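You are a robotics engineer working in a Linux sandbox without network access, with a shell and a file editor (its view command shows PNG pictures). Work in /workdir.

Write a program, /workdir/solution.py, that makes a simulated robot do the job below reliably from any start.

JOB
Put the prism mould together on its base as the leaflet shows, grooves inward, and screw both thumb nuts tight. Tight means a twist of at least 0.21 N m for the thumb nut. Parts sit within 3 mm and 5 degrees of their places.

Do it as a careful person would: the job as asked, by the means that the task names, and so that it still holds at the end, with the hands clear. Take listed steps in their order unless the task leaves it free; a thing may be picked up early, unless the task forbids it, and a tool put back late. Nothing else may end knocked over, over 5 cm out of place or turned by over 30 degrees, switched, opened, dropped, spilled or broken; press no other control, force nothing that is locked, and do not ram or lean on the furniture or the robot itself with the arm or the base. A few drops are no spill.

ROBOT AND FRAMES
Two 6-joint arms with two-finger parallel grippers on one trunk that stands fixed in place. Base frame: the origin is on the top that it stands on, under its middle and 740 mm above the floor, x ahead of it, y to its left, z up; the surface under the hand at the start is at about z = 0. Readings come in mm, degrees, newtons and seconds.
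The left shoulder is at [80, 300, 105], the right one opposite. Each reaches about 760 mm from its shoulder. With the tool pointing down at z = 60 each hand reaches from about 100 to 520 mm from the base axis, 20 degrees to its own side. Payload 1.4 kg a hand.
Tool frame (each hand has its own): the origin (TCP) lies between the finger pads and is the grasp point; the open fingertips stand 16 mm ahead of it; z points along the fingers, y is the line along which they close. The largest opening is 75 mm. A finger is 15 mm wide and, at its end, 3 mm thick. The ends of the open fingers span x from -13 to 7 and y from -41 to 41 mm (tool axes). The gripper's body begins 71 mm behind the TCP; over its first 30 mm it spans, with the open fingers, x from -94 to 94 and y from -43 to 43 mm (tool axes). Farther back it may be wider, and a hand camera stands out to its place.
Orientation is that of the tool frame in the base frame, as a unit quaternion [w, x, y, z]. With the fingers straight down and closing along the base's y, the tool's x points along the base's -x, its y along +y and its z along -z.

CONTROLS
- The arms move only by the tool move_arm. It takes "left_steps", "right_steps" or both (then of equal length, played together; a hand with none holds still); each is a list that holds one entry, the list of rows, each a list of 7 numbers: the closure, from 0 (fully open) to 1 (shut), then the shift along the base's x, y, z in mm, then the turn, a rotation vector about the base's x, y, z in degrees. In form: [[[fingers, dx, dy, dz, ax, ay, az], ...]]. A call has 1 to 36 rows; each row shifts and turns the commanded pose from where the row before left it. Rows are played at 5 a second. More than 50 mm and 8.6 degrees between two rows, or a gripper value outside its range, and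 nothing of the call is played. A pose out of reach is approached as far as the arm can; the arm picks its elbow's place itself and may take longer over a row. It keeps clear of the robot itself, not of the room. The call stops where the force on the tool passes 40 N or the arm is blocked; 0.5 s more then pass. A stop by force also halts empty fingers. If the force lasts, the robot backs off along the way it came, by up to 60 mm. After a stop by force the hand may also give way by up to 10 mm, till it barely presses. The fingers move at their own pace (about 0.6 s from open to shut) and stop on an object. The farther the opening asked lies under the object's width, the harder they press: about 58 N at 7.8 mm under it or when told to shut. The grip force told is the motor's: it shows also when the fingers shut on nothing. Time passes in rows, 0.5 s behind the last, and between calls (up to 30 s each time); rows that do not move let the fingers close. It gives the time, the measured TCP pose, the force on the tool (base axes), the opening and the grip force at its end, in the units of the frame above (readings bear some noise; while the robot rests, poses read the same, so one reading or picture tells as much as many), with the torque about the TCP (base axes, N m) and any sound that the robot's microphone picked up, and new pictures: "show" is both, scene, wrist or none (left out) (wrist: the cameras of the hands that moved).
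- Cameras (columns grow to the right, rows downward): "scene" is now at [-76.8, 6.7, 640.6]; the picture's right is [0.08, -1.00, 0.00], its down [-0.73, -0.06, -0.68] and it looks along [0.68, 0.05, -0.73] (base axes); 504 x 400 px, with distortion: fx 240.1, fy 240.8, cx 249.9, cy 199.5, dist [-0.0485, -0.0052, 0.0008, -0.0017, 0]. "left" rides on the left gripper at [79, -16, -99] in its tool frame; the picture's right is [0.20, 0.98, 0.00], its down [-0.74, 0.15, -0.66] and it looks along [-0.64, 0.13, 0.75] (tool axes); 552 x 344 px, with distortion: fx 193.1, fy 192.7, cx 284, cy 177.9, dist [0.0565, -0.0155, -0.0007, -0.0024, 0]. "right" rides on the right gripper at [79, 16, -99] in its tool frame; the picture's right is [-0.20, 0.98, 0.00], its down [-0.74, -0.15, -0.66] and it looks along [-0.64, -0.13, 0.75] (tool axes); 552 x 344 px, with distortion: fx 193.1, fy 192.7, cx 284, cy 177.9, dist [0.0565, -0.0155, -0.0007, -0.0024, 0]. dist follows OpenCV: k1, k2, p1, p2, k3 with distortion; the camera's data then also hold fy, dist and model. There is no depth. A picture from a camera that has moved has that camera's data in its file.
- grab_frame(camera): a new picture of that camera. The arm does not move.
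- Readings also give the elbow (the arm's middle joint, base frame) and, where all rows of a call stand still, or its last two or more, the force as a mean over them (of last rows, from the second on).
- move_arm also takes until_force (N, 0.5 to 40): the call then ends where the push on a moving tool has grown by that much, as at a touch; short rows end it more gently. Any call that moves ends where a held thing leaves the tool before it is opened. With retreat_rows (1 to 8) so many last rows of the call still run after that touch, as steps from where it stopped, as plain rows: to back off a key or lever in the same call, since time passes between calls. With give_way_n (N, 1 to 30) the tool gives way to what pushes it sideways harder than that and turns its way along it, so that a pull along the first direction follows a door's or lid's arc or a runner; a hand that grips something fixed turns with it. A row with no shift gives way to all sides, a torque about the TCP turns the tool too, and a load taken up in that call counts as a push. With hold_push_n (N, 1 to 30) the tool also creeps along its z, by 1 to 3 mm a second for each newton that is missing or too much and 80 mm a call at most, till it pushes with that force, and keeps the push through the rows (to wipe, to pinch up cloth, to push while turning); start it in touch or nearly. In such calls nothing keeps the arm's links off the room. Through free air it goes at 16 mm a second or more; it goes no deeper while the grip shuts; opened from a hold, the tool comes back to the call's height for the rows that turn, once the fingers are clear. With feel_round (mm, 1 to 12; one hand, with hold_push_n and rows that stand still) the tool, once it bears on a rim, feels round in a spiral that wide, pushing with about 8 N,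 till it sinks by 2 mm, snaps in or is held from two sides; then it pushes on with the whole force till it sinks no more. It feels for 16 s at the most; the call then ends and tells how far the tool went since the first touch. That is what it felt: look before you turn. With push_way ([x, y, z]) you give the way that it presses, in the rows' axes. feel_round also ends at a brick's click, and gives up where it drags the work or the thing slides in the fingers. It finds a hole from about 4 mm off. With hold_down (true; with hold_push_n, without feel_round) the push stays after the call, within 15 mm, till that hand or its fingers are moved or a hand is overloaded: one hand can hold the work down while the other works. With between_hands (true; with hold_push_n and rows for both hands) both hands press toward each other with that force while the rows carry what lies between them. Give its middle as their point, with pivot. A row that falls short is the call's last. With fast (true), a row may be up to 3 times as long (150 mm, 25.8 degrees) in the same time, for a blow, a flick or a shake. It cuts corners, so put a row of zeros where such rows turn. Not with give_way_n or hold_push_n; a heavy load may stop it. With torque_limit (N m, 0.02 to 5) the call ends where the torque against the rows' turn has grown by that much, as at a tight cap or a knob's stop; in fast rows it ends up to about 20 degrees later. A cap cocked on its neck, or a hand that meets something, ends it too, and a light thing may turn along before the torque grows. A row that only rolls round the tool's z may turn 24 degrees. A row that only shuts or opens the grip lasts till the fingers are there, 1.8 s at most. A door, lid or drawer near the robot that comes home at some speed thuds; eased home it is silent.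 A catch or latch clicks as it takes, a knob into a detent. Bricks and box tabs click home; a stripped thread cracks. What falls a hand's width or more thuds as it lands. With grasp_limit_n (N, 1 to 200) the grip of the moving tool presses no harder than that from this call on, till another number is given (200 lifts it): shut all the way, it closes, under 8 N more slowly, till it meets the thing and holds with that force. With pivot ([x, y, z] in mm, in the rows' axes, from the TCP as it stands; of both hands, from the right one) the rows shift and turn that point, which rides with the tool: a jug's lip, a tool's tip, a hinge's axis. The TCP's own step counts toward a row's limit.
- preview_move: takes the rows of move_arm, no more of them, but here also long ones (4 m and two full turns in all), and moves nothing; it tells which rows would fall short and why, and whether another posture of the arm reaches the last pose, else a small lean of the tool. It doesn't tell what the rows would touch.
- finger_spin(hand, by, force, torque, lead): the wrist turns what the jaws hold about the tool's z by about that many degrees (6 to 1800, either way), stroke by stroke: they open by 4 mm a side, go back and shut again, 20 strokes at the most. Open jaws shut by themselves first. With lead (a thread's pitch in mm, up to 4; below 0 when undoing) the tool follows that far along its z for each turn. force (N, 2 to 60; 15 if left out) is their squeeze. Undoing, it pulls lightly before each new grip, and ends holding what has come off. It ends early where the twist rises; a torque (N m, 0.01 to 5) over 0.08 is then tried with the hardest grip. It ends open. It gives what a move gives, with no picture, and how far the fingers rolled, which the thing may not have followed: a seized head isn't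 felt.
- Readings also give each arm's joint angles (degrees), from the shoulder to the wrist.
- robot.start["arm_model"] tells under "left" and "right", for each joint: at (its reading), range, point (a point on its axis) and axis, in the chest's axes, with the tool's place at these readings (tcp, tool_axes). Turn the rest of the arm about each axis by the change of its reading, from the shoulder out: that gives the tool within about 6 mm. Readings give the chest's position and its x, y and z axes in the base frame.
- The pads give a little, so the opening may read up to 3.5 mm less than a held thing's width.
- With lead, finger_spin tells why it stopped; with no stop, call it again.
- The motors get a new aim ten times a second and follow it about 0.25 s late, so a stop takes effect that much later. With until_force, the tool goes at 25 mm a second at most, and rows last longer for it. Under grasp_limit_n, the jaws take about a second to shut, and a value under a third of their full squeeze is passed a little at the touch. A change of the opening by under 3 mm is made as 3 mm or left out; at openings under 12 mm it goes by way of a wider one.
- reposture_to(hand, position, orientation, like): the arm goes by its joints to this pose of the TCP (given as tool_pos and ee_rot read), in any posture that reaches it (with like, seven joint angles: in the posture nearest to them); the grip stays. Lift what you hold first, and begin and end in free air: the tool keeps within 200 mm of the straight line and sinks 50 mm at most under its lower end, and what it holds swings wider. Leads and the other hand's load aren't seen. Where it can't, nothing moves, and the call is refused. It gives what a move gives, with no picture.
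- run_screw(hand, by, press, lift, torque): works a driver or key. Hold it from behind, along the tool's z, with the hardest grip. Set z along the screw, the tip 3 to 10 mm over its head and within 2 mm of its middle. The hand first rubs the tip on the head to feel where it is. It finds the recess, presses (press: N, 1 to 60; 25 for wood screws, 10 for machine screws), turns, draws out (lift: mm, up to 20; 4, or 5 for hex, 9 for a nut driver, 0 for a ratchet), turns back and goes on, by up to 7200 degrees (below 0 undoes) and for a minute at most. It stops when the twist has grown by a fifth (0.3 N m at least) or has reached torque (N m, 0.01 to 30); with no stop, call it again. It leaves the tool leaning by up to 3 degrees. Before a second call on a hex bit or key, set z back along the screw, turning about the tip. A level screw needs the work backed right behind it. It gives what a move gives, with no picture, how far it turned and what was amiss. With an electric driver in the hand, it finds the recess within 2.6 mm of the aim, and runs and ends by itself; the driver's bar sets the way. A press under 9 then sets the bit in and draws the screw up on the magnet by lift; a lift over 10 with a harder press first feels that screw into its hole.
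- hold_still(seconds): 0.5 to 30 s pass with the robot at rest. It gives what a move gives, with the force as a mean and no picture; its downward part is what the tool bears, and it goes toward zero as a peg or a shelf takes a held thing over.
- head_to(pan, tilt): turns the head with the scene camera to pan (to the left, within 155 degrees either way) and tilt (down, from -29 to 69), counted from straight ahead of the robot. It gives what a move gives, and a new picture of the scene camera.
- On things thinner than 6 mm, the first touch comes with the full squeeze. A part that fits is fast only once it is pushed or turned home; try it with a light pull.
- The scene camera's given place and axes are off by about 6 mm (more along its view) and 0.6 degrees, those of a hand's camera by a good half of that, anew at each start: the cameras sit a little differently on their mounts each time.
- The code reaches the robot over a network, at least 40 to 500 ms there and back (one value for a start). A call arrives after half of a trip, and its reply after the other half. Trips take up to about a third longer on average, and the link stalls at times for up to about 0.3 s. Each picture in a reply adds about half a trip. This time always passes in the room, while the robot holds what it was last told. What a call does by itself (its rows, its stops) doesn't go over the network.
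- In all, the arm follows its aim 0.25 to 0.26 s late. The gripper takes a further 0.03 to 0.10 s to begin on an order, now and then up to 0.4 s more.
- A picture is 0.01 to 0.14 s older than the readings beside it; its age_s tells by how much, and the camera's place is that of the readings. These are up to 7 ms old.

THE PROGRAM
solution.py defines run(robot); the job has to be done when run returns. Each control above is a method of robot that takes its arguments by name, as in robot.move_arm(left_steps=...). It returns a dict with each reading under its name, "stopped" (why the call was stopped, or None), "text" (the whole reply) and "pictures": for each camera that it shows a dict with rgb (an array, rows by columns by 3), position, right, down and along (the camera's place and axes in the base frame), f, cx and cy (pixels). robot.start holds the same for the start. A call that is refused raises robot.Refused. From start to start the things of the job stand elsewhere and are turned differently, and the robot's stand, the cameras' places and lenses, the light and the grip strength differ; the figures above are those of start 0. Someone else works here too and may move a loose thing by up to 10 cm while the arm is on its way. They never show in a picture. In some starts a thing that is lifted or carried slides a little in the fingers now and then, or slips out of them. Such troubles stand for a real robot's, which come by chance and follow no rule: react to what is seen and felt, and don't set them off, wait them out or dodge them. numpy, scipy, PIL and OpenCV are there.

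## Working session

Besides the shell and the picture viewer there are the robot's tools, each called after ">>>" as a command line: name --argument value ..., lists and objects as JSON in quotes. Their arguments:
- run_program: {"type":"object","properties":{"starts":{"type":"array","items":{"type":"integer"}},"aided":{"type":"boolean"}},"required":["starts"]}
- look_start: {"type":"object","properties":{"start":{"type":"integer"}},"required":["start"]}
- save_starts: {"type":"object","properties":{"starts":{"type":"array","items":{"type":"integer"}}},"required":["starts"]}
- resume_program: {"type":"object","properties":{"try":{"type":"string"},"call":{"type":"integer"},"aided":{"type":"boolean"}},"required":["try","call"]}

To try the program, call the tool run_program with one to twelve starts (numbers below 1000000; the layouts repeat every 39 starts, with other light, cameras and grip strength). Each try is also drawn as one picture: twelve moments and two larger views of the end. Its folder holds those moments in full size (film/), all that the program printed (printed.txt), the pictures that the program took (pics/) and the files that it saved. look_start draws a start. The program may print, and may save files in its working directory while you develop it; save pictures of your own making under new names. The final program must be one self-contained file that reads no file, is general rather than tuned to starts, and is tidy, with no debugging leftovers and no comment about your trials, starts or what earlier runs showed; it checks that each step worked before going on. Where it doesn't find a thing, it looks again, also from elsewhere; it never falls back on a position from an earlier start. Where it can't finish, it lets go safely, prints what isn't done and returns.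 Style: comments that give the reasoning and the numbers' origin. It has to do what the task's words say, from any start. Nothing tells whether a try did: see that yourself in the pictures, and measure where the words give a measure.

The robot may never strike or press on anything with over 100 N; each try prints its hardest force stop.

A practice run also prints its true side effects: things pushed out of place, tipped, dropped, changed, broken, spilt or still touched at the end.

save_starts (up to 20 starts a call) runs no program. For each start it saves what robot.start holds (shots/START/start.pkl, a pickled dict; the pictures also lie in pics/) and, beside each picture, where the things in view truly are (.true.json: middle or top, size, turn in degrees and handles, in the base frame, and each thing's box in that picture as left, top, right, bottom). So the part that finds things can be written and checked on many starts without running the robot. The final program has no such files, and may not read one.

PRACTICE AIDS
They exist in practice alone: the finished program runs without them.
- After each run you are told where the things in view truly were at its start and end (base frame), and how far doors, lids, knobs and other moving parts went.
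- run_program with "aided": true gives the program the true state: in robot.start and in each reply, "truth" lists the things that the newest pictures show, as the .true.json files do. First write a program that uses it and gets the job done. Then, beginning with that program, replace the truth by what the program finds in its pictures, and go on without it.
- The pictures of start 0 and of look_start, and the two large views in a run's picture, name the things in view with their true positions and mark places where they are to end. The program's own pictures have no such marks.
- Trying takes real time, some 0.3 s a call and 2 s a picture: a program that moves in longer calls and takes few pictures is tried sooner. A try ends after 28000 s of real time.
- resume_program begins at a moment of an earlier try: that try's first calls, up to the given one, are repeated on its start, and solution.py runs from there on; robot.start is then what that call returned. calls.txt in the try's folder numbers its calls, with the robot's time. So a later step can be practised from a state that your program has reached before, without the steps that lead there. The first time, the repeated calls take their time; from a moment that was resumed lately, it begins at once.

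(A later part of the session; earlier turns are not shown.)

```bash
cd /workdir && cat src/c_vision.py
```

```text
# ---------------------------------------------------------------------------- the filter

class Belief:
    """Mean and covariance of everything that is not known exactly."""

    def __init__(self):
        self.x, self.P = np.zeros(0), np.zeros((0, 0))

    def add(self, sigmas):
        n, k = len(self.x), len(sigmas)
        self.x, self.P = np.r_[self.x, np.zeros(k)], np.pad(self.P, (0, k))
        self.loosen(slice(n, n + k), sigmas)
        return slice(n, n + k)

    def loosen(self, slot, sigmas, keep=1.0):
        """Keeps that share of what is known about `slot` and adds new doubt."""
        self.x[slot] *= keep
        self.P[slot, :] *= keep
        self.P[:, slot] *= keep
        self.P[slot, slot] += np.diag(np.square(sigmas))

    def posterior(self, H, weight, value):
        """Mean and covariance if H @ (x - self.x) were measured as `value`."""
        HW = H.T * weight
        P = np.linalg.solve(np.eye(len(self.x)) + self.P @ (HW @ H), self.P)
        return self.x + P @ (HW @ value), (P + P.T) / 2


class Thing:
    """A part or camera with an uncertain pose in its parent: the world (None), a hand or the base."""

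    def __init__(self, belief, kind, anchor, sigmas, parent=None, shape=None):
        self.belief, self.kind, self.anchor, self.parent = belief, kind, anchor, parent
        self.shape = shape or SHAPES.get(kind)
        self.slot = belief.add(sigmas)
        self.match, self.marks = 0.0, 0     # how well and with how many points the last picture showed it

    def frame(self, x):
        """Its pose in the world for state x, and how that moves with x (as a twist at the origin)."""
        above, G = self.parent.frame(x) if self.parent else (np.eye(4), np.zeros((6, len(x))))
        T = above @ nudge(self.anchor, x[self.slot])
        G[:, self.slot] += twist_map(T[:3, 3], above[:3, :3])
        return T, G

    @property
    def pose(self):
        return self.frame(self.belief.x)[0]

    @property
    def local(self):
        return nudge(self.anchor, self.belief.x[self.slot])

    def put(self, anchor, sigmas, parent=None):
        """Forgets the old pose for a new one."""
        self.anchor, self.parent = anchor, parent
        self.belief.loosen(self.slot, sigmas, keep=0)

    def hand_over(self, parent, sigmas):
        """Lets it ride with a new parent from here on, keeping what is known of their relation."""
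        b = self.belief
        T, G = self.frame(b.x)
        above, G_above = parent.frame(b.x) if parent else (np.eye(4), 0)
        F = np.eye(len(b.x))
        F[self.slot] = inv(twist_map(T[:3, 3], above[:3, :3])) @ (G - G_above)
        b.P, b.x[self.slot] = F @ b.P @ F.T, 0
        self.anchor, self.parent = inv(above) @ T, parent
        b.loosen(self.slot, sigmas)

    def constrain(self, local, sigmas):
        """Tells the filter that contact holds it at this pose in its parent, to within `sigmas`."""
        b = self.belief
        b.x, b.P = b.posterior(np.eye(len(b.x))[self.slot], np.power(sigmas, -2.0), step_between(self.local, local))


# ---------------------------------------------------------------------------- matching edges

def hidden_by(boxes, eye, points):
    """Which points lie behind one of the boxes (shrunk a little, so that their own edges show)."""
    rays = points - eye
    rays = 1 / np.where(np.abs(rays) < 1e-9, 1e-9, rays)[:, None]
    t0, t1 = (boxes[:, 0] + 0.45 - eye) * rays, (boxes[:, 1] - 0.45 - eye) * rays
    enter, leave = np.minimum(t0, t1).max(2), np.maximum(t0, t1).min(2)
    return ((enter < leave) & (enter < 1) & (leave > 0)).any(1)


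def edge_strength(gradient, change):
    """The expected change counts in full; any other change counts less, since light varies."""
    size = norm(gradient, axis=-1)
    return np.where(change.any(-1), np.maximum((gradient * change).sum(-1), 0.35 * size), size)


class Marks:
    """The edge points that a picture should show: owner, edge, world point, pixel, normal, change."""

    def __init__(self, **columns):
        self.__dict__.update(columns)

    def __len__(self):
        return len(self.owner)

    def only(self, which):
        return Marks(**{name: column[which] for name, column in vars(self).items()})


class View:
    """One picture, with the camera that took it and the things that may be in it."""

    def __init__(self, picture, camera, things):
        self.camera, self.things, self.belief = camera, things, camera.belief
        self.focal = np.array([picture['f'], picture['fy']])
        self.centre = np.array([picture['cx'], picture['cy']]) - 0.5    # pixel centres are integers here
        self.dist = picture['dist']
        self.rgb = picture['rgb']
        r, g, b = cv2.split(cv2.GaussianBlur(self.rgb.astype(np.float32), (0, 0), 0.5))
        self.channels = np.dstack([(r + g + b) / 3, 2 * g - r - b, b - r])
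        self.blocked = np.zeros(self.rgb.shape[:2], np.uint8)

    def project(self, points):
        """Pixels of points in camera axes; those far outside the lens model land off the picture."""
        depth = np.maximum(points[..., 2], 1e-3)
        x, y = points[..., 0] / depth, points[..., 1] / depth
        k1, k2, p1, p2, _ = self.dist
        r = np.minimum(x * x + y * y, 3.6)
        gain = 1 + r * (k1 + r * k2)
        u, v = x * gain + 2 * p1 * x * y + p2 * (r + 2 * x * x), y * gain + p1 * (r + 2 * y * y) + 2 * p2 * x * y
        return np.clip(np.stack([u, v], -1), -20, 20) * self.focal + self.centre

    def block(self, points, margin):
        """Leaves out the part of the picture that a convex piece (in camera axes) covers."""
        outline = cv2.convexHull(self.project(points).round().astype(np.int32))
        cv2.fillConvexPoly(self.blocked, outline, 1)
        cv2.polylines(self.blocked, [outline], True, 1, 2 * margin + 1)

    def free(self, pixels):
        height, width = self.blocked.shape
        u, v = np.moveaxis(pixels.round().astype(int), -1, 0)
        inside = (u > 3) & (u < width - 4) & (v > 4) & (v < height - 4)
        return inside & (self.blocked[v.clip(0, height - 1), u.clip(0, width - 1)] == 0)

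    def marks(self, wanted, x, spacing=3.0):
        """The visible edge points of the wanted things for state x, about `spacing` pixels apart."""
        eye = self.camera.frame(x)[0]
        poses = {thing: thing.frame(x)[0] for thing in {*self.things, *wanted}}
        columns = []
        for i, thing in enumerate(wanted):
            s, T = thing.shape, inv(eye) @ poses[thing]
            sight = inv(T)[:3, 3] - s.point
            side = np.cross(s.along, sight)
            side /= norm(side, axis=1, keepdims=True) + 1e-9
            level = np.cross(side, s.along) / norm(s.along, axis=1, keepdims=True)
            sine = np.minimum(np.abs(s.radius) / ((sight * level).sum(1) + 1e-9), 0.99)[:, None]
            point = s.point + s.radius[:, None] * side * np.sqrt(1 - sine ** 2) + np.abs(s.radius)[:, None] * sine * level
            pixel = self.project(carry(T, point))
            along = self.project(carry(T, point + s.along)) - pixel
            length = norm(along, axis=1) + 1e-9
            normal = along[:, ::-1] * (-1, 1) / length[:, None]
            normal[((self.project(carry(T, point + 0.1 * s.inward)) - pixel) * normal).sum(1) < 0] *= -1
            keep = ~s.face.any(1) | ((s.face * sight).sum(1) > 0.08 * norm(sight, axis=1))
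            keep &= np.arange(len(pixel)) * 0.618 % 1 < length / spacing      # thins them out evenly
            if thing.kind != 'fingers':
                keep &= self.free(pixel)
            columns.append([c[keep] for c in (np.full(len(pixel), i), s.edge + 1000 * i,
                                              carry(poses[thing], point), pixel, normal, s.change)])
        m = Marks(**dict(zip(('owner', 'edge', 'point', 'pixel', 'normal', 'change'),
                             map(np.concatenate, zip(*columns)))))
        for thing in self.things:
            back = inv(poses[thing])
            m = m.only(~hidden_by(thing.shape.boxes, carry(back, eye[:3, 3]), carry(back, m.point)))
        return m

    def slopes(self, wanted, m, x):
        """How far each mark moves along its normal, in pixels, per unit of the state."""
        eye, G_eye = self.camera.frame(x)
        g = np.stack([((self.project(carry(inv(eye), m.point + 0.01 * e)) - m.pixel) * m.normal).sum(1) / 0.01
                      for e in np.eye(3)], 1)
        rows, H = np.c_[g, np.cross(m.point, g) * RAD], np.zeros((len(m), len(x)))
        for i, thing in enumerate(wanted):
            H[m.owner == i] = rows[m.owner == i] @ (thing.frame(x)[1] - G_eye)
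        return H

    def edges(self, m, reach):
        """Offsets and strengths of the four clearest edges along each mark's normal."""
        offsets = np.arange(-reach - 1.5, reach + 1.6, 0.5)
        profile = 0
        for k in (-1, 0, 1):
            at = m.pixel[:, None] + offsets[:, None] * m.normal[:, None] + k * (m.normal[:, None, ::-1] * (-1, 1))
            profile += cv2.remap(self.channels, at.astype(np.float32), None, cv2.INTER_CUBIC,
                                 borderMode=cv2.BORDER_REPLICATE) / 3
        g = edge_strength((profile[:, 4:] + profile[:, 3:-1] - profile[:, 1:-3] - profile[:, :-4]) / 3,
                          m.change[:, None])
        before, here, after = g[:, :-2], g[:, 1:-1], g[:, 2:]
        peak = np.where((here > before) & (here >= after) & (here > 2), here, 0)
        where = offsets[3:-3] + np.clip(0.25 * (before - after) / np.minimum(before - 2 * here + after, -1e-6), -1, 1)
        best = np.argsort(-peak, 1)[:, :4]
        return np.take_along_axis(where, best, 1), np.take_along_axis(peak, best, 1)

    def fit(self, wanted, x, reaches):
        """Pulls the things' edges onto the picture's, from ever closer. Gives x, P, marks, trust."""
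        b = self.belief
        for reach in reaches:
            m = self.marks(wanted, x)
            if not len(m):
                return b.x, b.P, m, np.zeros(0)
            H, start, each = self.slopes(wanted, m, x), x, np.arange(len(m))
            offset, strength = self.edges(m, reach)
            merit = strength ** 2 / (strength ** 2 + 25) * (strength / (strength.max(1, keepdims=True) + 1e-6)) ** 0.7
            for width in (reach / 2, reach / 3, reach / 3.5):
                score = merit * np.exp(-0.5 * ((offset - (H @ (x - start))[:, None]) / width) ** 2)
                pick = score.argmax(1)
                trust = score[each, pick] / (score[each, pick] + 0.1)
                # A point is good to 0.3 px, but a whole edge can be off by 0.2 px, however long it is.
                weight = trust / (0.3 ** 2 + 0.2 ** 2 * np.bincount(m.edge, trust)[m.edge]) / max(1, width) ** 2
                x, P = b.posterior(H, weight, offset[each, pick] + H @ (start - b.x))
        m.miss = offset[each, pick] - H @ (x - start)
        return x, P, m, trust

    def guesses(self, wanted, count):
        """Likely states to start a fit from: the best of a grid over what is most in doubt."""
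        b = self.belief
        m = self.marks(wanted, b.x)
        m = m.only(slice(None, None, 1 + len(m) // 250))
        if len(m) < 8:
            return [b.x], 0.0
        values, vectors = np.linalg.eigh(b.P)
        root = vectors * np.sqrt(np.maximum(values, 0))
        _, spread, ways = np.linalg.svd(self.slopes(wanted, m, b.x) @ root / np.sqrt(len(m)), full_matrices=False)
        if spread[0] < 1.5:
            return [b.x], spread[0]
        spread, ways = spread[:4], ways[:4] @ root.T        # pixels and states per standard deviation
        pitch = 2.0
        while np.prod(2 * (3 * spread // pitch) + 1) > 12000:
            pitch *= 1.15
        grid = np.array(list(itertools.product(*(np.arange(-n, n + 1) for n in 3 * spread // pitch))))
        grid = grid[norm(grid * pitch / spread, axis=1) < 3.6]
        steps = grid * pitch / spread @ ways

        smooth = cv2.GaussianBlur(self.channels, (0, 0), 0.8)
        du, dv = cv2.Sobel(smooth, -1, 1, 0) / 4, cv2.Sobel(smooth, -1, 0, 1) / 4
        eye, G_eye = self.camera.frame(b.x)
        pixels = np.zeros((len(steps), len(m), 2))
        for i in np.unique(m.owner):
            points = m.point[m.owner == i]
            pivot = eye[:3, 3] if len(wanted) > 1 else points.mean(0)
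            move = steps @ (inv(twist_map(pivot)) @ (wanted[i].frame(b.x)[1] - G_eye)).T
            moved = (points - pivot) @ turn(move[:, 3:]).transpose(0, 2, 1) + pivot + move[:, None, :3]
            pixels[:, m.owner == i] = self.project(carry(inv(eye), moved))
        u, v = np.moveaxis(pixels.round().astype(int), -1, 0)
        u, v = u.clip(0, du.shape[1] - 1), v.clip(0, du.shape[0] - 1)
        sector = np.round(np.arctan2(m.normal[:, 1], m.normal[:, 0]) / (np.pi / 8)) % 16
        groups, group = np.unique(np.c_[np.where(m.change.any(1), sector, sector % 8), m.change], axis=0, return_inverse=True)
        score = np.zeros(len(steps))
        for k, (angle, *change) in enumerate(groups):
            c, s = np.cos(angle * np.pi / 8), np.sin(angle * np.pi / 8)
            clear = np.maximum(edge_strength(c * du + s * dv, np.float32(change)) - norm(c * dv - s * du, axis=2), 0)
            clear = (clear ** 2 / (clear ** 2 + 50) * (1 - self.blocked)).astype(np.float32)
            clear = cv2.GaussianBlur(cv2.dilate(clear, np.ones((3, 3))), (0, 0), 0.7 * pitch)
            score += clear[v[:, group.ravel() == k], u[:, group.ravel() == k]].sum(1)
        chosen = []
        for _ in range(count):
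            chosen.append(score.argmax())
            score[np.abs(grid - grid[chosen[-1]]).max(1) < 2.5] = -1
        return [b.x + steps[k] for k in dict.fromkeys(chosen)], spread[0]

    def correct(self, wanted, enough=0.4):
        """Corrects the belief by those of the wanted things whose edges are found; gives these."""
        b = self.belief
        starts, doubt = self.guesses(wanted, 6)
        reaches = (8, 5, 3, 2) if doubt > 4 else (5, 3, 2) if doubt > 0.8 else (3, 2)
        x, P, m, trust = max((self.fit(wanted, x, reaches) for x in starts), key=lambda fit: fit[3].sum())
        self.last = wanted, m, trust
        for i, thing in enumerate(wanted):
            thing.marks = int((m.owner == i).sum())
            thing.match = trust[m.owner == i].sum() / max(thing.marks, 1)
        found = [thing for thing in wanted if thing.marks >= 10 and thing.match > enough]
        if found:
            b.x, b.P = self.fit(found, x, (2.5, 2))[:2]
        return found
```

```bash
cd /workdir && cat src/d_arm.py
```

```text
# ---------------------------------------------------------------------------- the arms

JOINTS = [0, 1, 3, 4, 5, 6]     # the third of the seven joint readings is a dummy
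WRIST = 3                       # the wrist's pitch joint; its limit bounds the reach with fingers down


class Arm:
    """One arm: where its tool truly is, and how to get it to a true pose in spite of its friction."""

    # Per joint, from comparing readings with pictures of the base.
    OFFSET = (0.8, 0.8, 1.2, 3.0, 3.0, 2.5)             # spread of the constant reading errors
    WANDER = np.array([0.05, 0.06, 0.08, 0.12, 0.12, 0.12])      # the part that changes with posture
    FLEX = np.array([0.5, 0.1, 0.0, 0.28, 0.24, 0.3])   # share of its lag that the reading doesn't show
    FRICTION = (0.6, 1.3, 1.15, 1.05, 1.05, 1.0)        # how far a moving joint trails its aim

    def __init__(self, robot, name, belief):
        self.robot, self.name, self.belief = robot, name, belief
        start = robot.start
        model, chest = start['arm_model'][name], np.array(start['chest position'])
        self.home, self.range = np.array(model['at'])[JOINTS], np.array(model['range'])[JOINTS]
        self.points, self.axes = np.array(model['point'])[JOINTS] + chest, np.array(model['axis'])[JOINTS]
        self.axes /= norm(self.axes, axis=1, keepdims=True)
        self.home_pose = pose(np.array(model['tcp']) + chest, turn(turn_vector(np.array(model['tool_axes']).T)))
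        self.side = np.sign(self.points[0, 1])

        self.offset, self.shift = belief.add(self.OFFSET), belief.add((10, 10, 8))
        self.sag, self.flex = belief.add((0.4, 0.4, 0.4)), belief.add((0.15, 0.05, 0.05, 0.1, 0.1, 0.1))
        self.wander = belief.add(self.WANDER)

        self.reading = self.aim = self.read_joints(start)
        self.joints, self.lag = self.reading, np.zeros(6)
        self.opening, self.closure, self.held = start[name + '_grip_width'], 0.0, None
        # A joint rests anywhere in a band about its aim. Its middle and half width are learnt on the way.
        self.band = np.c_[np.zeros(6), self.FRICTION]
        self.band_doubt = np.tile(np.diag([0.2 ** 2, 0.25 ** 2]), (6, 1, 1))

        mount = inv(self.read_pose(start)) @ camera_pose(start['pictures'][name])
        self.camera = Thing(belief, 'camera', mount, (3.3, 2.2, 3.3, 0.3, 0.3, 0.3), self)
        self.fingers = Thing(belief, 'fingers', np.eye(4), np.zeros(6), self, finger_shape(np.sign(mount[1, 3])))

    # ---- kinematics

    def forward(self, q):
        """Tool poses for a stack of joint angles, and their Jacobians at the tool."""
        q = np.atleast_2d(q)
        R, p = np.tile(np.eye(3), (len(q), 1, 1)), np.zeros((len(q), 3))
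        points, axes = [], []
        for point, axis, angle in zip(self.points, self.axes, (q - self.home).T):
            points.append(R @ point + p)
            axes.append(R @ axis)
            R = R @ turn(np.outer(angle, axis))
            p = points[-1] - R @ point
        T = np.tile(np.eye(4), (len(q), 1, 1))
        T[:, :3, :3], T[:, :3, 3] = R @ self.home_pose[:3, :3], R @ self.home_pose[:3, 3] + p
        axes, levers = np.stack(axes, 2), T[:, :3, 3:] - np.stack(points, 2)
        return T, np.concatenate([np.cross(axes, levers, axis=1) * RAD, axes], 1)

    def inverse(self, goals, q, lean=False):
        """Joint angles for a stack of poses. With `lean`, the tool tilts where the wrist would hit its limit."""
        q = np.tile(q, (len(goals), 1)) if np.ndim(q) == 1 else q.copy()
        for _ in range(40):
            T, J = self.forward(q)
            error = np.c_[goals[:, :3, 3] - T[:, :3, 3], turn_vector(goals[:, :3, :3] @ T[:, :3, :3].transpose(0, 2, 1))]
            step = np.linalg.solve(J, error[..., None])[..., 0]
            if lean:
                way = np.linalg.solve(J, np.c_[np.zeros((len(q), 3)), J[:, 3:, WRIST]][..., None])[..., 0]
                excess = q[:, WRIST] + step[:, WRIST] - self.limits()[WRIST, 1] - self.errors(self.belief.x, q)[:, WRIST] + 0.5
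                step -= way * (np.maximum(excess, 0) / way[:, WRIST])[:, None]
            q += step * np.minimum(1, 15 / (np.abs(step).max(1, keepdims=True) + 1e-9))
            if np.abs(step).max() < 2e-3:
                break
        return q

    def limits(self):
        """The robot refuses aims within 2 degrees of a limit, and the aim runs ahead by the friction."""
        return self.range + (3.8, -3.8)

    def weight_levers(self, q):
        """Lever of the hand's weight about the three pitch joints, in units of 300 mm."""
        return self.forward(q)[1][:, 2, 1:4] / (300 * RAD)

    def errors(self, x, q):
        """True joint angles minus `joints`, for a stack of postures."""
        errors = np.tile(x[self.offset] + x[self.wander] + x[self.flex] * self.lag, (len(np.atleast_2d(q)), 1))
        errors[:, 1:4] += x[self.sag] * self.weight_levers(q)
        return errors

    def frame(self, x):
        """The tool's true pose for state x, and how that moves with x (see Thing.frame)."""
        (T,), (J,) = self.forward(self.joints + self.errors(x, self.joints))
        T[:3, 3] += x[self.shift]
        J, G = twist_map(T[:3, 3]) @ J, np.zeros((6, len(x)))
        G[:, self.offset] = G[:, self.wander] = J
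        G[:, self.flex], G[:, self.sag] = J * self.lag, J[:, 1:4] * self.weight_levers(self.joints)
        G[:3, self.shift] = np.eye(3)
        return T, G

    @property
    def pose(self):
        return self.frame(self.belief.x)[0]

    def joints_for(self, poses, lean=False):
        """The values of `joints` that put the tool truly at these poses."""
        x = self.belief.x
        q = self.inverse(pose(-x[self.shift]) @ np.array(poses), self.joints, lean)
        return q - self.errors(x, q)

    def poses_at(self, q):
        return pose(self.belief.x[self.shift]) @ self.forward(q + self.errors(self.belief.x, q))[0]

    def room(self, poses):
        """For each pose, how many degrees the joint nearest to its limit has left (negative: out of reach)."""
        q, limits = self.joints_for(poses), self.limits()
        room = np.minimum(q - limits[:, 0], limits[:, 1] - q).min(1)
        return np.where(norm((self.poses_at(q) - poses)[:, :3, 3], axis=1) < 1, room, -99)

    # ---- readings

    def read_pose(self, reply):
        w, *xyz = reply[self.name + '_ee_rot']
        return pose(reply[self.name + '_tool_pos'], Rotation.from_quat([*xyz, w]).as_matrix())

    def read_joints(self, reply):
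        """Joint readings come in steps of 0.1 degrees, 0.7 mm at the tool; the pose reading refines them."""
        q = np.array(reply[self.name + '_joint angles'])[JOINTS]
        (T,), (J,) = self.forward(q)
        return q + np.linalg.solve(J.T @ J + np.eye(6), J.T @ step_between(T, self.read_pose(reply)))

    def take_in(self, reply):
        self.reply, self.opening = reply, reply[self.name + '_grip_width']
        self.reading = self.read_joints(reply)
        lag = self.reading - self.aim
        joints = self.reading + self.FLEX * lag
        keep = np.exp(-norm(joints - self.joints) / 50)
        jolt = np.hypot(0.01, 0.06 * np.minimum(np.abs(lag - self.lag), 1))
        self.belief.loosen(self.wander, np.hypot(self.WANDER * np.sqrt(1 - keep ** 2), jolt), keep)
        self.band_doubt[:, 0, 0] += 0.03 ** 2 + (1 - keep) * 0.25 ** 2
        self.band_doubt[:, 1, 1] += 0.02 ** 2 + (1 - keep) * 0.1 ** 2
        self.joints, self.lag = joints, lag

    def learn_band(self, heading):
        """A joint that has just moved freely rests at the trailing edge of its band."""
        for j in np.flatnonzero(heading):
            h, P = np.array([1, heading[j]]), self.band_doubt[j]
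            gain = P @ h / (h @ P @ h + 0.1 ** 2)
            self.band[j] += gain * (self.aim[j] - self.joints[j] - h @ self.band[j])
            self.band_doubt[j] = P - np.outer(gain, h @ P)
        self.band[:, 1] = self.band[:, 1].clip(0.2, 2.5)

    # ---- moving

    def send(self, aims, rest=1):
        """Plays joint aims as rows of move_arm. Gives False if the robot stopped on the way."""
        poses, rows = self.forward(np.array([self.aim, *aims]))[0], []
        for a, b in zip(poses, poses[1:]):
            step = step_between(a, b)
            n = int(max(norm(step[:3]) / 48, norm(step[3:]) / 8.3)) + 1      # a row may be 50 mm, 8.6 degrees
            rows += [[self.closure, *(step / n).tolist()]] * n
        rows += [[self.closure, 0, 0, 0, 0, 0, 0]] * rest
        for i in range(0, len(rows), 36):
            reply = self.robot.move_arm(**{self.name + '_steps': [rows[i:i + 36]]})
            if reply['stopped'] or 'short' in reply['text']:
                print('STOP', self.name, reply['text'][-300:])
                self.find_aim(reply)
                return False
        self.aim = aims[-1] if len(aims) else self.aim
        self.take_in(reply)
        return True

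    def find_aim(self, reply):
        """After a stop the robot's aim isn't known, so it is set anew to where the arm stands."""
        self.aim = self.read_joints(reply) + self.band[:, 0]
        self.aim = self.aim.clip(*(self.range + (2.5, -2.5)).T)
        T = self.forward(self.aim)[0][0]
        *xyz, w = Rotation.from_matrix(T[:3, :3]).as_quat().tolist()
        self.take_in(self.robot.reposture_to(hand=self.name, position=T[:3, 3].tolist(), orientation=[w, *xyz],
                                             like=reply[self.name + '_joint angles']))

    def follow(self, path, free=True, rest=1):
        """Leads the joints along `path`, aiming ahead of each by its friction."""
        at, aim, heading, aims = self.joints, self.aim, np.zeros(6), []
        for q in path:
            moves = np.abs(q - at) > 0.03
            heading = np.where(moves, np.sign(q - at), heading)
            at = np.where(moves, q, at)
            aim = np.where(moves, q + self.band[:, 0] + heading * self.band[:, 1], aim)
            aims.append(aim.clip(*(self.range + (2.2, -2.2)).T))
        done = self.send(aims, rest)
        if done and free:
            self.learn_band(heading)
        return done

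    def move(self, *goals, speed=120.0, lean=False, free=True):
        """Takes the tool along straight lines through true poses, easing into each."""
        poses, T = [], self.pose
        for goal in goals:
            step = step_between(T, goal)
            n = int(np.ceil(max(norm(step[:3]), 4 * norm(step[3:])) / (0.2 * speed) * 1.5 + 0.5))
            poses += [nudge(T, step * u) for u in (1 - np.cos(np.arange(1, n + 1) / n * np.pi)) / 2]
            T = goal
        return self.follow(self.joints_for(poses, lean), free)

    def picture(self):
        """A picture from the hand's camera, with readings of the same moment."""
        reply = self.robot.move_arm(show='wrist', **{self.name + '_steps': [[[self.closure, 0, 0, 0, 0, 0, 0]]]})
        self.take_in(reply)
        return reply['pictures'][self.name]

    def relax(self):
        """Moves the aim to the middle of the band, so that the arm neither creeps nor pushes."""
        self.send([self.reading + self.band[:, 0]], rest=0)

    def set_opening(self, opening):
        self.closure = float(np.clip(1 - opening / FULL_OPENING, 0, 1))
        self.send([], rest=2)


def camera_pose(picture):
    return pose(picture['position'], turn(turn_vector(np.c_[picture['right'], picture['down'], picture['along']])))
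```

```bash
cd /workdir && cat src/f_job.py devrun.py dv.py sh.py
```

```text
# ---------------------------------------------------------------------------- ways to hold a part

def grip(x, y, z, yaw, lean):
    """A tool pose in a part's frame; `lean` tilts the hand toward its camera's side."""
    return upright(x, y, z, yaw) @ FINGERS_DOWN @ pose(rotation=turn((0, -lean, 0)))


def bar_grips(shifts, leans, x=0.0, top=WALL_HEIGHT, yaws=(0,)):
    """Grips across a bar, 8 mm under its top and shifted along it toward the camera, with costs."""
    return [(upright(x, yaw=yaw) @ grip(-shift, 0, top - 8, 0, lean), cost + abs(lean - leans[0]) / 10)
            for yaw in yaws for shift, cost in shifts.items() for lean in leans]


class Handling:
    def __init__(self, width, spare, grips, turns, entry):
        self.width = width      # between the pads
        self.spare = spare      # room left on each side while the fingers go down over it
        self.grips = grips      # tool poses in the part's frame, with costs
        self.turns = turns      # turns about its upright axis that leave it the same
        self.entry = entry      # how far above its seat it meets what guides it


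ANY_TURN = range(0, 360, 10)
HANDLING = {
    # The fingers must pass beside the stud, so a plate is held 17 mm past its middle.
    'plate': Handling(12, 9, bar_grips({-17: 0, 45: 4}, (0, -5, 5, 10, 15, 20), yaws=(0, 180)), [0], FENCE_TOP - BASE_TOP),
    # Held toward the camera, a wall shows it the end that goes into the groove.
    'wall': Handling(10, 9, bar_grips({20: 0, 10: 0.5, 30: 0.5, 0: 1.5}, (5, 0, 10, 15, 20, 25, 30)), [0, 180], WALL_HEIGHT),
    'hopper': Handling(5, 9, bar_grips({15: 0, 0: 0.5, 30: 1}, (20, 10, 15, 25, 30, 35, 40), 25, HOPPER_HEIGHT, (90, -90)),
                       [0, 180], STUD_TOP - BASE_TOP - WALL_HEIGHT),
    # The fingertips stand 16 mm ahead of the tool's origin, so they end 3 mm above a ring's underside.
    'collar': Handling(22, 8, [(grip(0, 0, 20, 0, lean), lean / 10) for lean in (0, 10, 20)], ANY_TURN,
                       STUD_TOP - BASE_TOP - WALL_HEIGHT - EAR_HEIGHT),
    'nut': Handling(27.5, 8, [(grip(0, 0, 19, 0, 0), 0)], ANY_TURN,
                    STUD_TOP - BASE_TOP - WALL_HEIGHT - EAR_HEIGHT - COLLAR_HEIGHT),
}
RESTING = (0.1, 0.1, 0.05, 0.02, 0.02, 0.05)


# ---------------------------------------------------------------------------- the job

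class Job:
    def __init__(self, robot):
        self.robot, self.belief, self.things = robot, Belief(), []
        self.left, self.right = self.arms = [Arm(robot, name, self.belief) for name in ('left', 'right')]
        for arm in self.arms:
            View(robot.start['pictures'][arm.name], arm.camera, []).correct([arm.fingers])

    def parts(self, kind):
        return [thing for thing in self.things if thing.kind == kind]

    # ---- seeing

    def view(self, arm):
        view = View(arm.picture(), arm.camera, self.things)
        for piece in gripper_pieces(arm.opening):
            view.block(carry(inv(arm.camera.local), piece), 3)
        return view

    def look(self, arm, wanted=None):
        """Takes a picture with this hand and corrects the belief; gives the things that it showed."""
        for thing in self.things:
            if thing.parent is None:
                self.belief.loosen(thing.slot, (0.05, 0.05, 0, 0, 0, 0.02))
        wanted = list(wanted or self.things)
        if arm.opening > FULL_OPENING - 0.6 and arm.closure == 0:
            wanted.append(arm.fingers)
        return self.view(arm).correct(wanted)

    def mould(self):
        return [thing for thing in self.things if self.base in (thing, thing.parent)]

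    # ---- keeping clear

    def clearance(self, arm, poses, opening, without=None, load=None):
        """Distance, at each tool pose, between the hand (with its load) and the other parts' edges."""
        housing = carry(arm.camera.local, corners((-21, 21), (-21, 21), (-25, 0)))
        pieces = gripper_pieces(opening) + [housing]
        if load:
            pieces += [carry(load.local, corners(*box.T)) for box in load.shape.boxes]
        hulls = [np.unique(ConvexHull(piece).equations.round(3), axis=0) for piece in pieces]
        others = [thing for thing in self.things if thing not in (without, load)]
        points = np.vstack([np.zeros((0, 3))] + [carry(thing.pose, thing.shape.point[::2]) for thing in others])
        radii = np.concatenate([[]] + [np.abs(thing.shape.radius[::2]) for thing in others])
        result = []
        for T in poses:
            near = norm(points - T[:3, 3], axis=1) < 190
            local = carry(inv(T), points[near])
            result.append(min(((local @ hull[:, :3].T + hull[:, 3]).max(1) - radii[near]).min(initial=99) for hull in hulls))
        return np.array(result)

    def travel(self, arm, goal):
        """Goes up, across and down to `goal`, as low as leaves 15 mm of room on the way across."""
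        start = arm.pose
        for height in np.arange(max(start[2, 3], goal[2, 3]), 260, 10):
            a, b = lifted(start, height - start[2, 3]), lifted(goal, height - goal[2, 3])
            across = arm.joints_for([nudge(a, step_between(a, b) * u) for u in np.linspace(0, 1, 25)], lean=True)
            if self.clearance(arm, arm.poses_at(across), arm.opening, load=arm.held).min() > 15:
                break
        arm.move(a, b, goal, lean=True)

    def park(self, arm):
        """Swings the hand out to its own side, where it hides nothing and is in no one's way."""
        heading = arm.side * 45
        self.travel(arm, pose(arm.points[0] * (1, 1, 0)) @ upright(yaw=heading) @ upright(215, 0, 135) @ FINGERS_DOWN)

    # ---- choosing a grip

    def strain(self, arm, part, poses, rise, opening):
        """Cost of working at each tool pose: joints near their limits, the hand near other things."""
        poses = np.array(poses)
        room = np.minimum(arm.room(poses), arm.room(lifted(poses, rise)))
        cost = np.maximum(4 - room, 0) + 10 * np.maximum(-room, 0)
        for i in np.flatnonzero(room > -6):
            gap = self.clearance(arm, [poses[i]], opening, without=part)[0]
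            cost[i] += 0.5 * max(6 - gap, 0) + 5 * max(1.5 - gap, 0)
        return cost + np.abs(arm.joints_for(poses)[:, 5]) / 100

    def choose(self, arm, part, goal, rise):
        """The grip, and the turns of the part and of its goal, with which both ends are easiest."""
        how, costs = HANDLING[part.kind], []
        for T, up, spare in ((part.pose, 45, how.spare), (goal, rise, 3)):
            poses = [T @ upright(yaw=yaw) @ hold for hold, _ in how.grips for yaw in how.turns]
            costs.append(self.strain(arm, part, poses, up, how.width + 2 * spare).reshape(len(how.grips), -1))
        total = costs[0].min(1) + costs[1].min(1) + [cost for _, cost in how.grips]
        k = total.argmin()
        print('choose', arm.name, part.kind, k, costs[0][k].min(), costs[1][k].min())
        return how.grips[k][0], how.turns[costs[0][k].argmin()], how.turns[costs[1][k].argmin()]

    # ---- picking up

    def pick(self, arm, part, hold):
        how = HANDLING[part.kind]
        over = part.shape.boxes[:, 1, 2].max() - hold[2, 3] + 16       # puts the fingertips level with its top
        arm.closure = 0.0
        self.travel(arm, lifted(part.pose @ hold, over + 35))
        if part not in self.look(arm):
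            raise Trouble(f'the {part.kind} is not where it was seen')
        arm.closure = 1 - (how.width + 2 * how.spare) / FULL_OPENING
        arm.move(lifted(part.pose @ hold, over + 8), speed=60, lean=True)
        if part not in self.look(arm):
            raise Trouble(f'the {part.kind} is not where it was seen')
        arm.move(part.pose @ hold, speed=50, lean=True)
        for _ in range(3):
            miss = step_between(arm.pose, part.pose @ hold)
            print('  grasp miss', miss)
            if norm(miss[:3]) < 1.0 and norm(miss[3:]) < 1.0:
                break
            arm.move(part.pose @ hold, lean=True)
        arm.relax()
        self.look(arm)
        arm.set_opening(0)
        print('  closed', arm.opening, arm.reply[arm.name + '_grip_force'])
        if not how.width - 4 < arm.opening < how.width + 2:
            raise Trouble(f'the fingers closed to {arm.opening:.0f} mm on the {part.kind}')
        # The pads centre it and square it up; along them it stays as it stood.
        part.hand_over(arm, (0.4, 3, 0.3, 2, 0.3, 2))
        part.constrain(inv(hold), (99, 0.3, 99, 0.6, 99, 0.4))
        arm.held = part
        arm.band_doubt[:, 0, 0] += 1
        arm.move(lifted(arm.pose, 25), speed=50, lean=True)
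        self.look(arm)
        print('  held', step_between(inv(hold), part.local), arm.reply[arm.name + '_force'])

    # ---- putting in

    def misfit(self, part, goal):
        """The largest sideways distance of the part's lower corners from above their places."""
        low, high = part.shape.boxes[:, 0].min(0), part.shape.boxes[:, 1].max(0)
        ends = corners((low[0], high[0]), (low[1], high[1]), [0]) * (part.kind not in ('collar', 'nut'))
        return norm((carry(part.pose, ends) - carry(goal, ends))[:, :2], axis=1).max()

    def bring(self, arm, goal, height, **how):
        """Moves the held part to `height` above its goal."""
        return arm.move(lifted(goal, height) @ inv(arm.held.local), lean=True, **how)

    def insert(self, arm, part, seat):
        """Lowers the held part into its seat, a function that gives its pose on the base."""
        how = HANDLING[part.kind]

        def goal():
            return self.base.pose @ seat()

        def height():
            return part.pose[2, 3] - goal()[2, 3]

        aside = upright(15, -12 * np.sign(seat()[1, 3])) if part.kind == 'plate' else np.eye(4)
        self.travel(arm, lifted(self.base.pose @ aside @ seat(), how.entry + 28) @ inv(part.local))
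        self.belief.loosen(part.slot, (0.5, 0.1, 0.5, 0.2, 0.5, 0.1))
        for attempt in range(4):
            for step, above in enumerate((16, 10, 6, 4, 4, 4, 4, 4, 4)):
                found = self.look(arm, self.mould() + [part])
                print('  align', step, round(height() - how.entry, 1), step_between(goal(), part.pose), round(self.misfit(part, goal()), 2))
                if self.base not in found or part not in found:
                    raise Trouble('lost sight')
                if step >= 3 and self.misfit(part, goal()) < 0.6:
                    break
                self.bring(arm, goal(), how.entry + above, speed=40)
            self.bring(arm, goal(), how.entry - 8, speed=25, free=False)
            print('  entered', height() - how.entry, step_between(goal(), part.pose), arm.reply[arm.name + '_force'])
            if height() < how.entry - 4.5:
                break
            self.bring(arm, goal(), how.entry + 20, speed=40)
            self.belief.loosen(self.base.slot, (1, 1, 0, 0, 0, 0.3))
            self.belief.loosen(part.slot, (0.5, 0.1, 0.5, 0.2, 0.5, 0.1))
        else:
            raise Trouble(f'the {part.kind} does not go in')
        self.bring(arm, goal(), -5, speed=40, free=False)
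        print('  down', step_between(goal(), part.pose), arm.reply[arm.name + '_force'])
        self.belief.loosen(self.base.slot, (0.5, 0.5, 0, 0, 0, 0.2))
        self.belief.loosen(part.slot, (0.5, 0.1, 0.5, 0.2, 0.5, 0.1))
        self.let_go(arm, self.base)
        part.constrain(seat(), (1, 1, 0.5, 0.3, 0.3, 0.5))
        self.look(arm, self.mould())
        print('  placed', step_between(seat(), part.local), part.match)

    def let_go(self, arm, onto):
        part = arm.held
        arm.band[:, 0] = 0
        arm.relax()
        part.hand_over(onto, (0.5, 0.5, 0.5, 0.5, 0.5, 0.3))
        arm.held = None
        arm.set_opening(HANDLING[part.kind].width + 8)
        arm.band_doubt[:, 0, 0] += 0.3
        arm.move(lifted(arm.pose, 35), speed=50, lean=True)

    def fit(self, arm, part, seat):
        hold, yaw, seat_yaw = self.choose(arm, part, self.base.pose @ seat(), HANDLING[part.kind].entry + 12)
        part.anchor = part.anchor @ upright(yaw=yaw)
        self.pick(arm, part, hold)
        self.insert(arm, part, lambda: seat() @ upright(yaw=seat_yaw))

    def wall_seat(self, x):
        """Between the two plates' grooves, as the plates truly stand in their holders."""
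        ends = [carry(plate.local, (x * np.sign(plate.local[1, 3]), -2, 0)) for plate in self.parts('plate')]
        dx, dy, _ = ends[0] - ends[1]
        return upright(*np.mean(ends, 0)[:2], BASE_TOP, np.arctan2(dy, dx) / RAD)

    def assemble(self):
        self.survey()
        self.base = self.parts('base')[0]
        for arm in self.arms:
            plate = max(self.parts('plate'), key=lambda p: arm.side * p.pose[1, 3] - 1000 * bool(p.parent))
            self.travel(arm, lifted(self.base.pose @ upright(-30, 60 * arm.side) @ FINGERS_DOWN, 135))
            self.look(arm)
            self.fit(arm, plate, lambda: upright(0, arm.side * PLATE_Y, BASE_TOP, 90 - 90 * arm.side))
            self.park(arm)
        for x, wall in zip(GROOVES[::-1], sorted(self.parts('wall'), key=lambda w: w.pose[0, 3])):
            self.fit(self.left, wall, lambda: self.wall_seat(x))
        self.park(self.left)
        self.fit(self.right, self.parts('hopper')[0], lambda: upright(z=BASE_TOP + WALL_HEIGHT))
        collar = self.parts('collar')[1]
        self.fit(self.right, collar, lambda: upright(0, -STUD_Y, BASE_TOP + WALL_HEIGHT + EAR_HEIGHT))
        self.park(self.right)


def run(robot):
    Job(robot).assemble()
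"""dev wrapper: logging, truth"""
import main, pickle, time, traceback, re, os, copy, sys
from main import *
from dv import *
class Rec:
    def __init__(s,r): s._r=r; s.start=r.start; s.Refused=r.Refused; s.n=0; s.truth=r.start.get('truth'); s.t=0; s.log=[]
    def __getattr__(s,k):
        f=getattr(s._r,k)
        def g(**kw):
            r=f(**kw); s.n+=1; s.t=r.get('t',s.t)
            if r.get('truth'): s.truth=r['truth']
            s.log.append((k,kw,{a:b for a,b in r.items() if a!='pictures'}))
            t=[l for l in r['text'].split('\n') if not re.match(r'(t:|left_|right_|chest|head|left joints|right joints|picture|truth)',l)]
            if t and k!='grab_frame': print('   TEXT',s.n,k,str(t)[:400])
            return r
        return g
N=[0]; JOB=[None]
def snapshot(job):
    robot=job.robot; job.robot=None
    for a in job.arms: a.robot=None; rp=getattr(a,'reply',None); a.reply=rp and {k:v for k,v in rp.items() if k!='pictures'}
    try: return pickle.dumps(job)
    finally:
        job.robot=robot
        for a in job.arms: a.robot=robot
_correct=View.correct
def correct(self,wanted,*a,**k):
    job=JOB[0]
    if job is None: return _correct(self,wanted,*a,**k)
    n=N[0]; N[0]+=1; arm=self.camera.parent
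    ids=[job.things.index(t) if t in job.things else -1 for t in wanted]
    pickle.dump(dict(job=snapshot(job),arm=arm and arm.name,ids=ids,rgb=cv2.imencode('.png',self.rgb)[1],focal=self.focal,centre=self.centre,dist=self.dist,call=job.robot.n,truth=job.robot.truth),open('looks/%03d.pkl'%n,'wb'))
    pre=self.camera.pose; f=_correct(self,wanted,*a,**k); d=step_between(pre,self.camera.pose)
    cv2.imwrite('looks/%03d.jpg'%n,draw(self,2)[...,::-1],[1,90])
    print('    [%d c%d t%.0f %s] %s | %s'%(n,job.robot.n,job.robot.t,arm.name[0] if arm else 's',d.round(1),' '.join('%s%d:%.2f'%(t.kind[0].upper() if t.parent is arm else t.kind[0],t.marks,t.match) for t in wanted if t.marks>9)))
    return f
View.correct=correct
def truth_survey(self):
    rng=np.random.default_rng(0); seen=[]
    for arm in self.arms: self.park(arm)
    self.robot.grab_frame(camera='scene')
    for k,x,y,z,a in truth_things(self.robot.truth):
        self.things.append(Thing(self.belief,k,upright(x+rng.normal()*2,y+rng.normal()*2,round(z),a+rng.normal()),(4,4,0.02,.01,.01,1.5 if k not in('nut','collar') else 0)))
def go(robot,body=None,aided=True):
    os.makedirs('looks',exist_ok=True); r=Rec(robot); t0=time.time()
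    if aided: Job.survey=truth_survey
    try:
        job=JOB[0]=Job(r); (body or Job.assemble)(job)
    except Exception: traceback.print_exc(file=sys.stdout)
    pickle.dump(r.log,open('log.pkl','wb'))
    print('real s',time.time()-t0,'cpu',time.process_time())
import numpy as np, cv2, pickle, json
np.set_printoptions(precision=2,suppress=True,linewidth=220)
def draw(view,k=2,last=None):
    wanted,m,trust=last or view.last
    im=view.rgb.copy(); 
    im=cv2.resize(im,None,fx=k,fy=k,interpolation=cv2.INTER_CUBIC)
    cs,_=cv2.findContours(cv2.resize(view.blocked,None,fx=k,fy=k,interpolation=cv2.INTER_NEAREST),cv2.RETR_LIST,1); cv2.drawContours(im,cs,-1,(255,0,255),1)
    for p,w in zip(m.pixel,trust): cv2.circle(im,tuple(int(a) for a in ((p+.5)*k-.5)*16),16 if k<5 else 24,(0,255,0) if w>.5 else (255,0,0),-1,cv2.LINE_AA,4)
    return im
def sheet(name,ims,cols=2):
    ims=list(ims)
    while len(ims)%cols: ims.append(np.zeros_like(ims[0]))
    cv2.imwrite(name,np.vstack([np.hstack(ims[i:i+cols]) for i in range(0,len(ims),cols)])[...,::-1])
def truth_things(tr):
    """kind, x, y, z (underside), yaw in my frames"""
    out=[]
    for t in tr:
        n=t['name']; x,y,z=t['centre']; a=t.get('yaw',0); z=t.get('foot_top_z',[0])[0]
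        k={'prism mould base':'base','mould wall':'wall','grooved end plate':'plate','filling hopper':'hopper','spacer collar':'collar','thumb nut':'nut'}.get(n)
        if not k: continue
        if k in('base','hopper'): a=(a+180)%180-90
        if k=='plate': a=(a+90)%180-90-90
        out.append((k,x,y,z,a))
    return out
import sys,cv2,numpy as np
d=sys.argv[1]; ims=[cv2.imread(f'{d}/looks/{int(i):03d}.jpg') for i in sys.argv[2:]]
ims=[cv2.resize(i,(1104,688)) for i in ims]
while len(ims)%2: ims.append(np.zeros_like(ims[0]))
im=np.vstack([np.hstack(ims[i:i+2]) for i in range(0,len(ims),2)]); cv2.imwrite('v/a.png',im)
```

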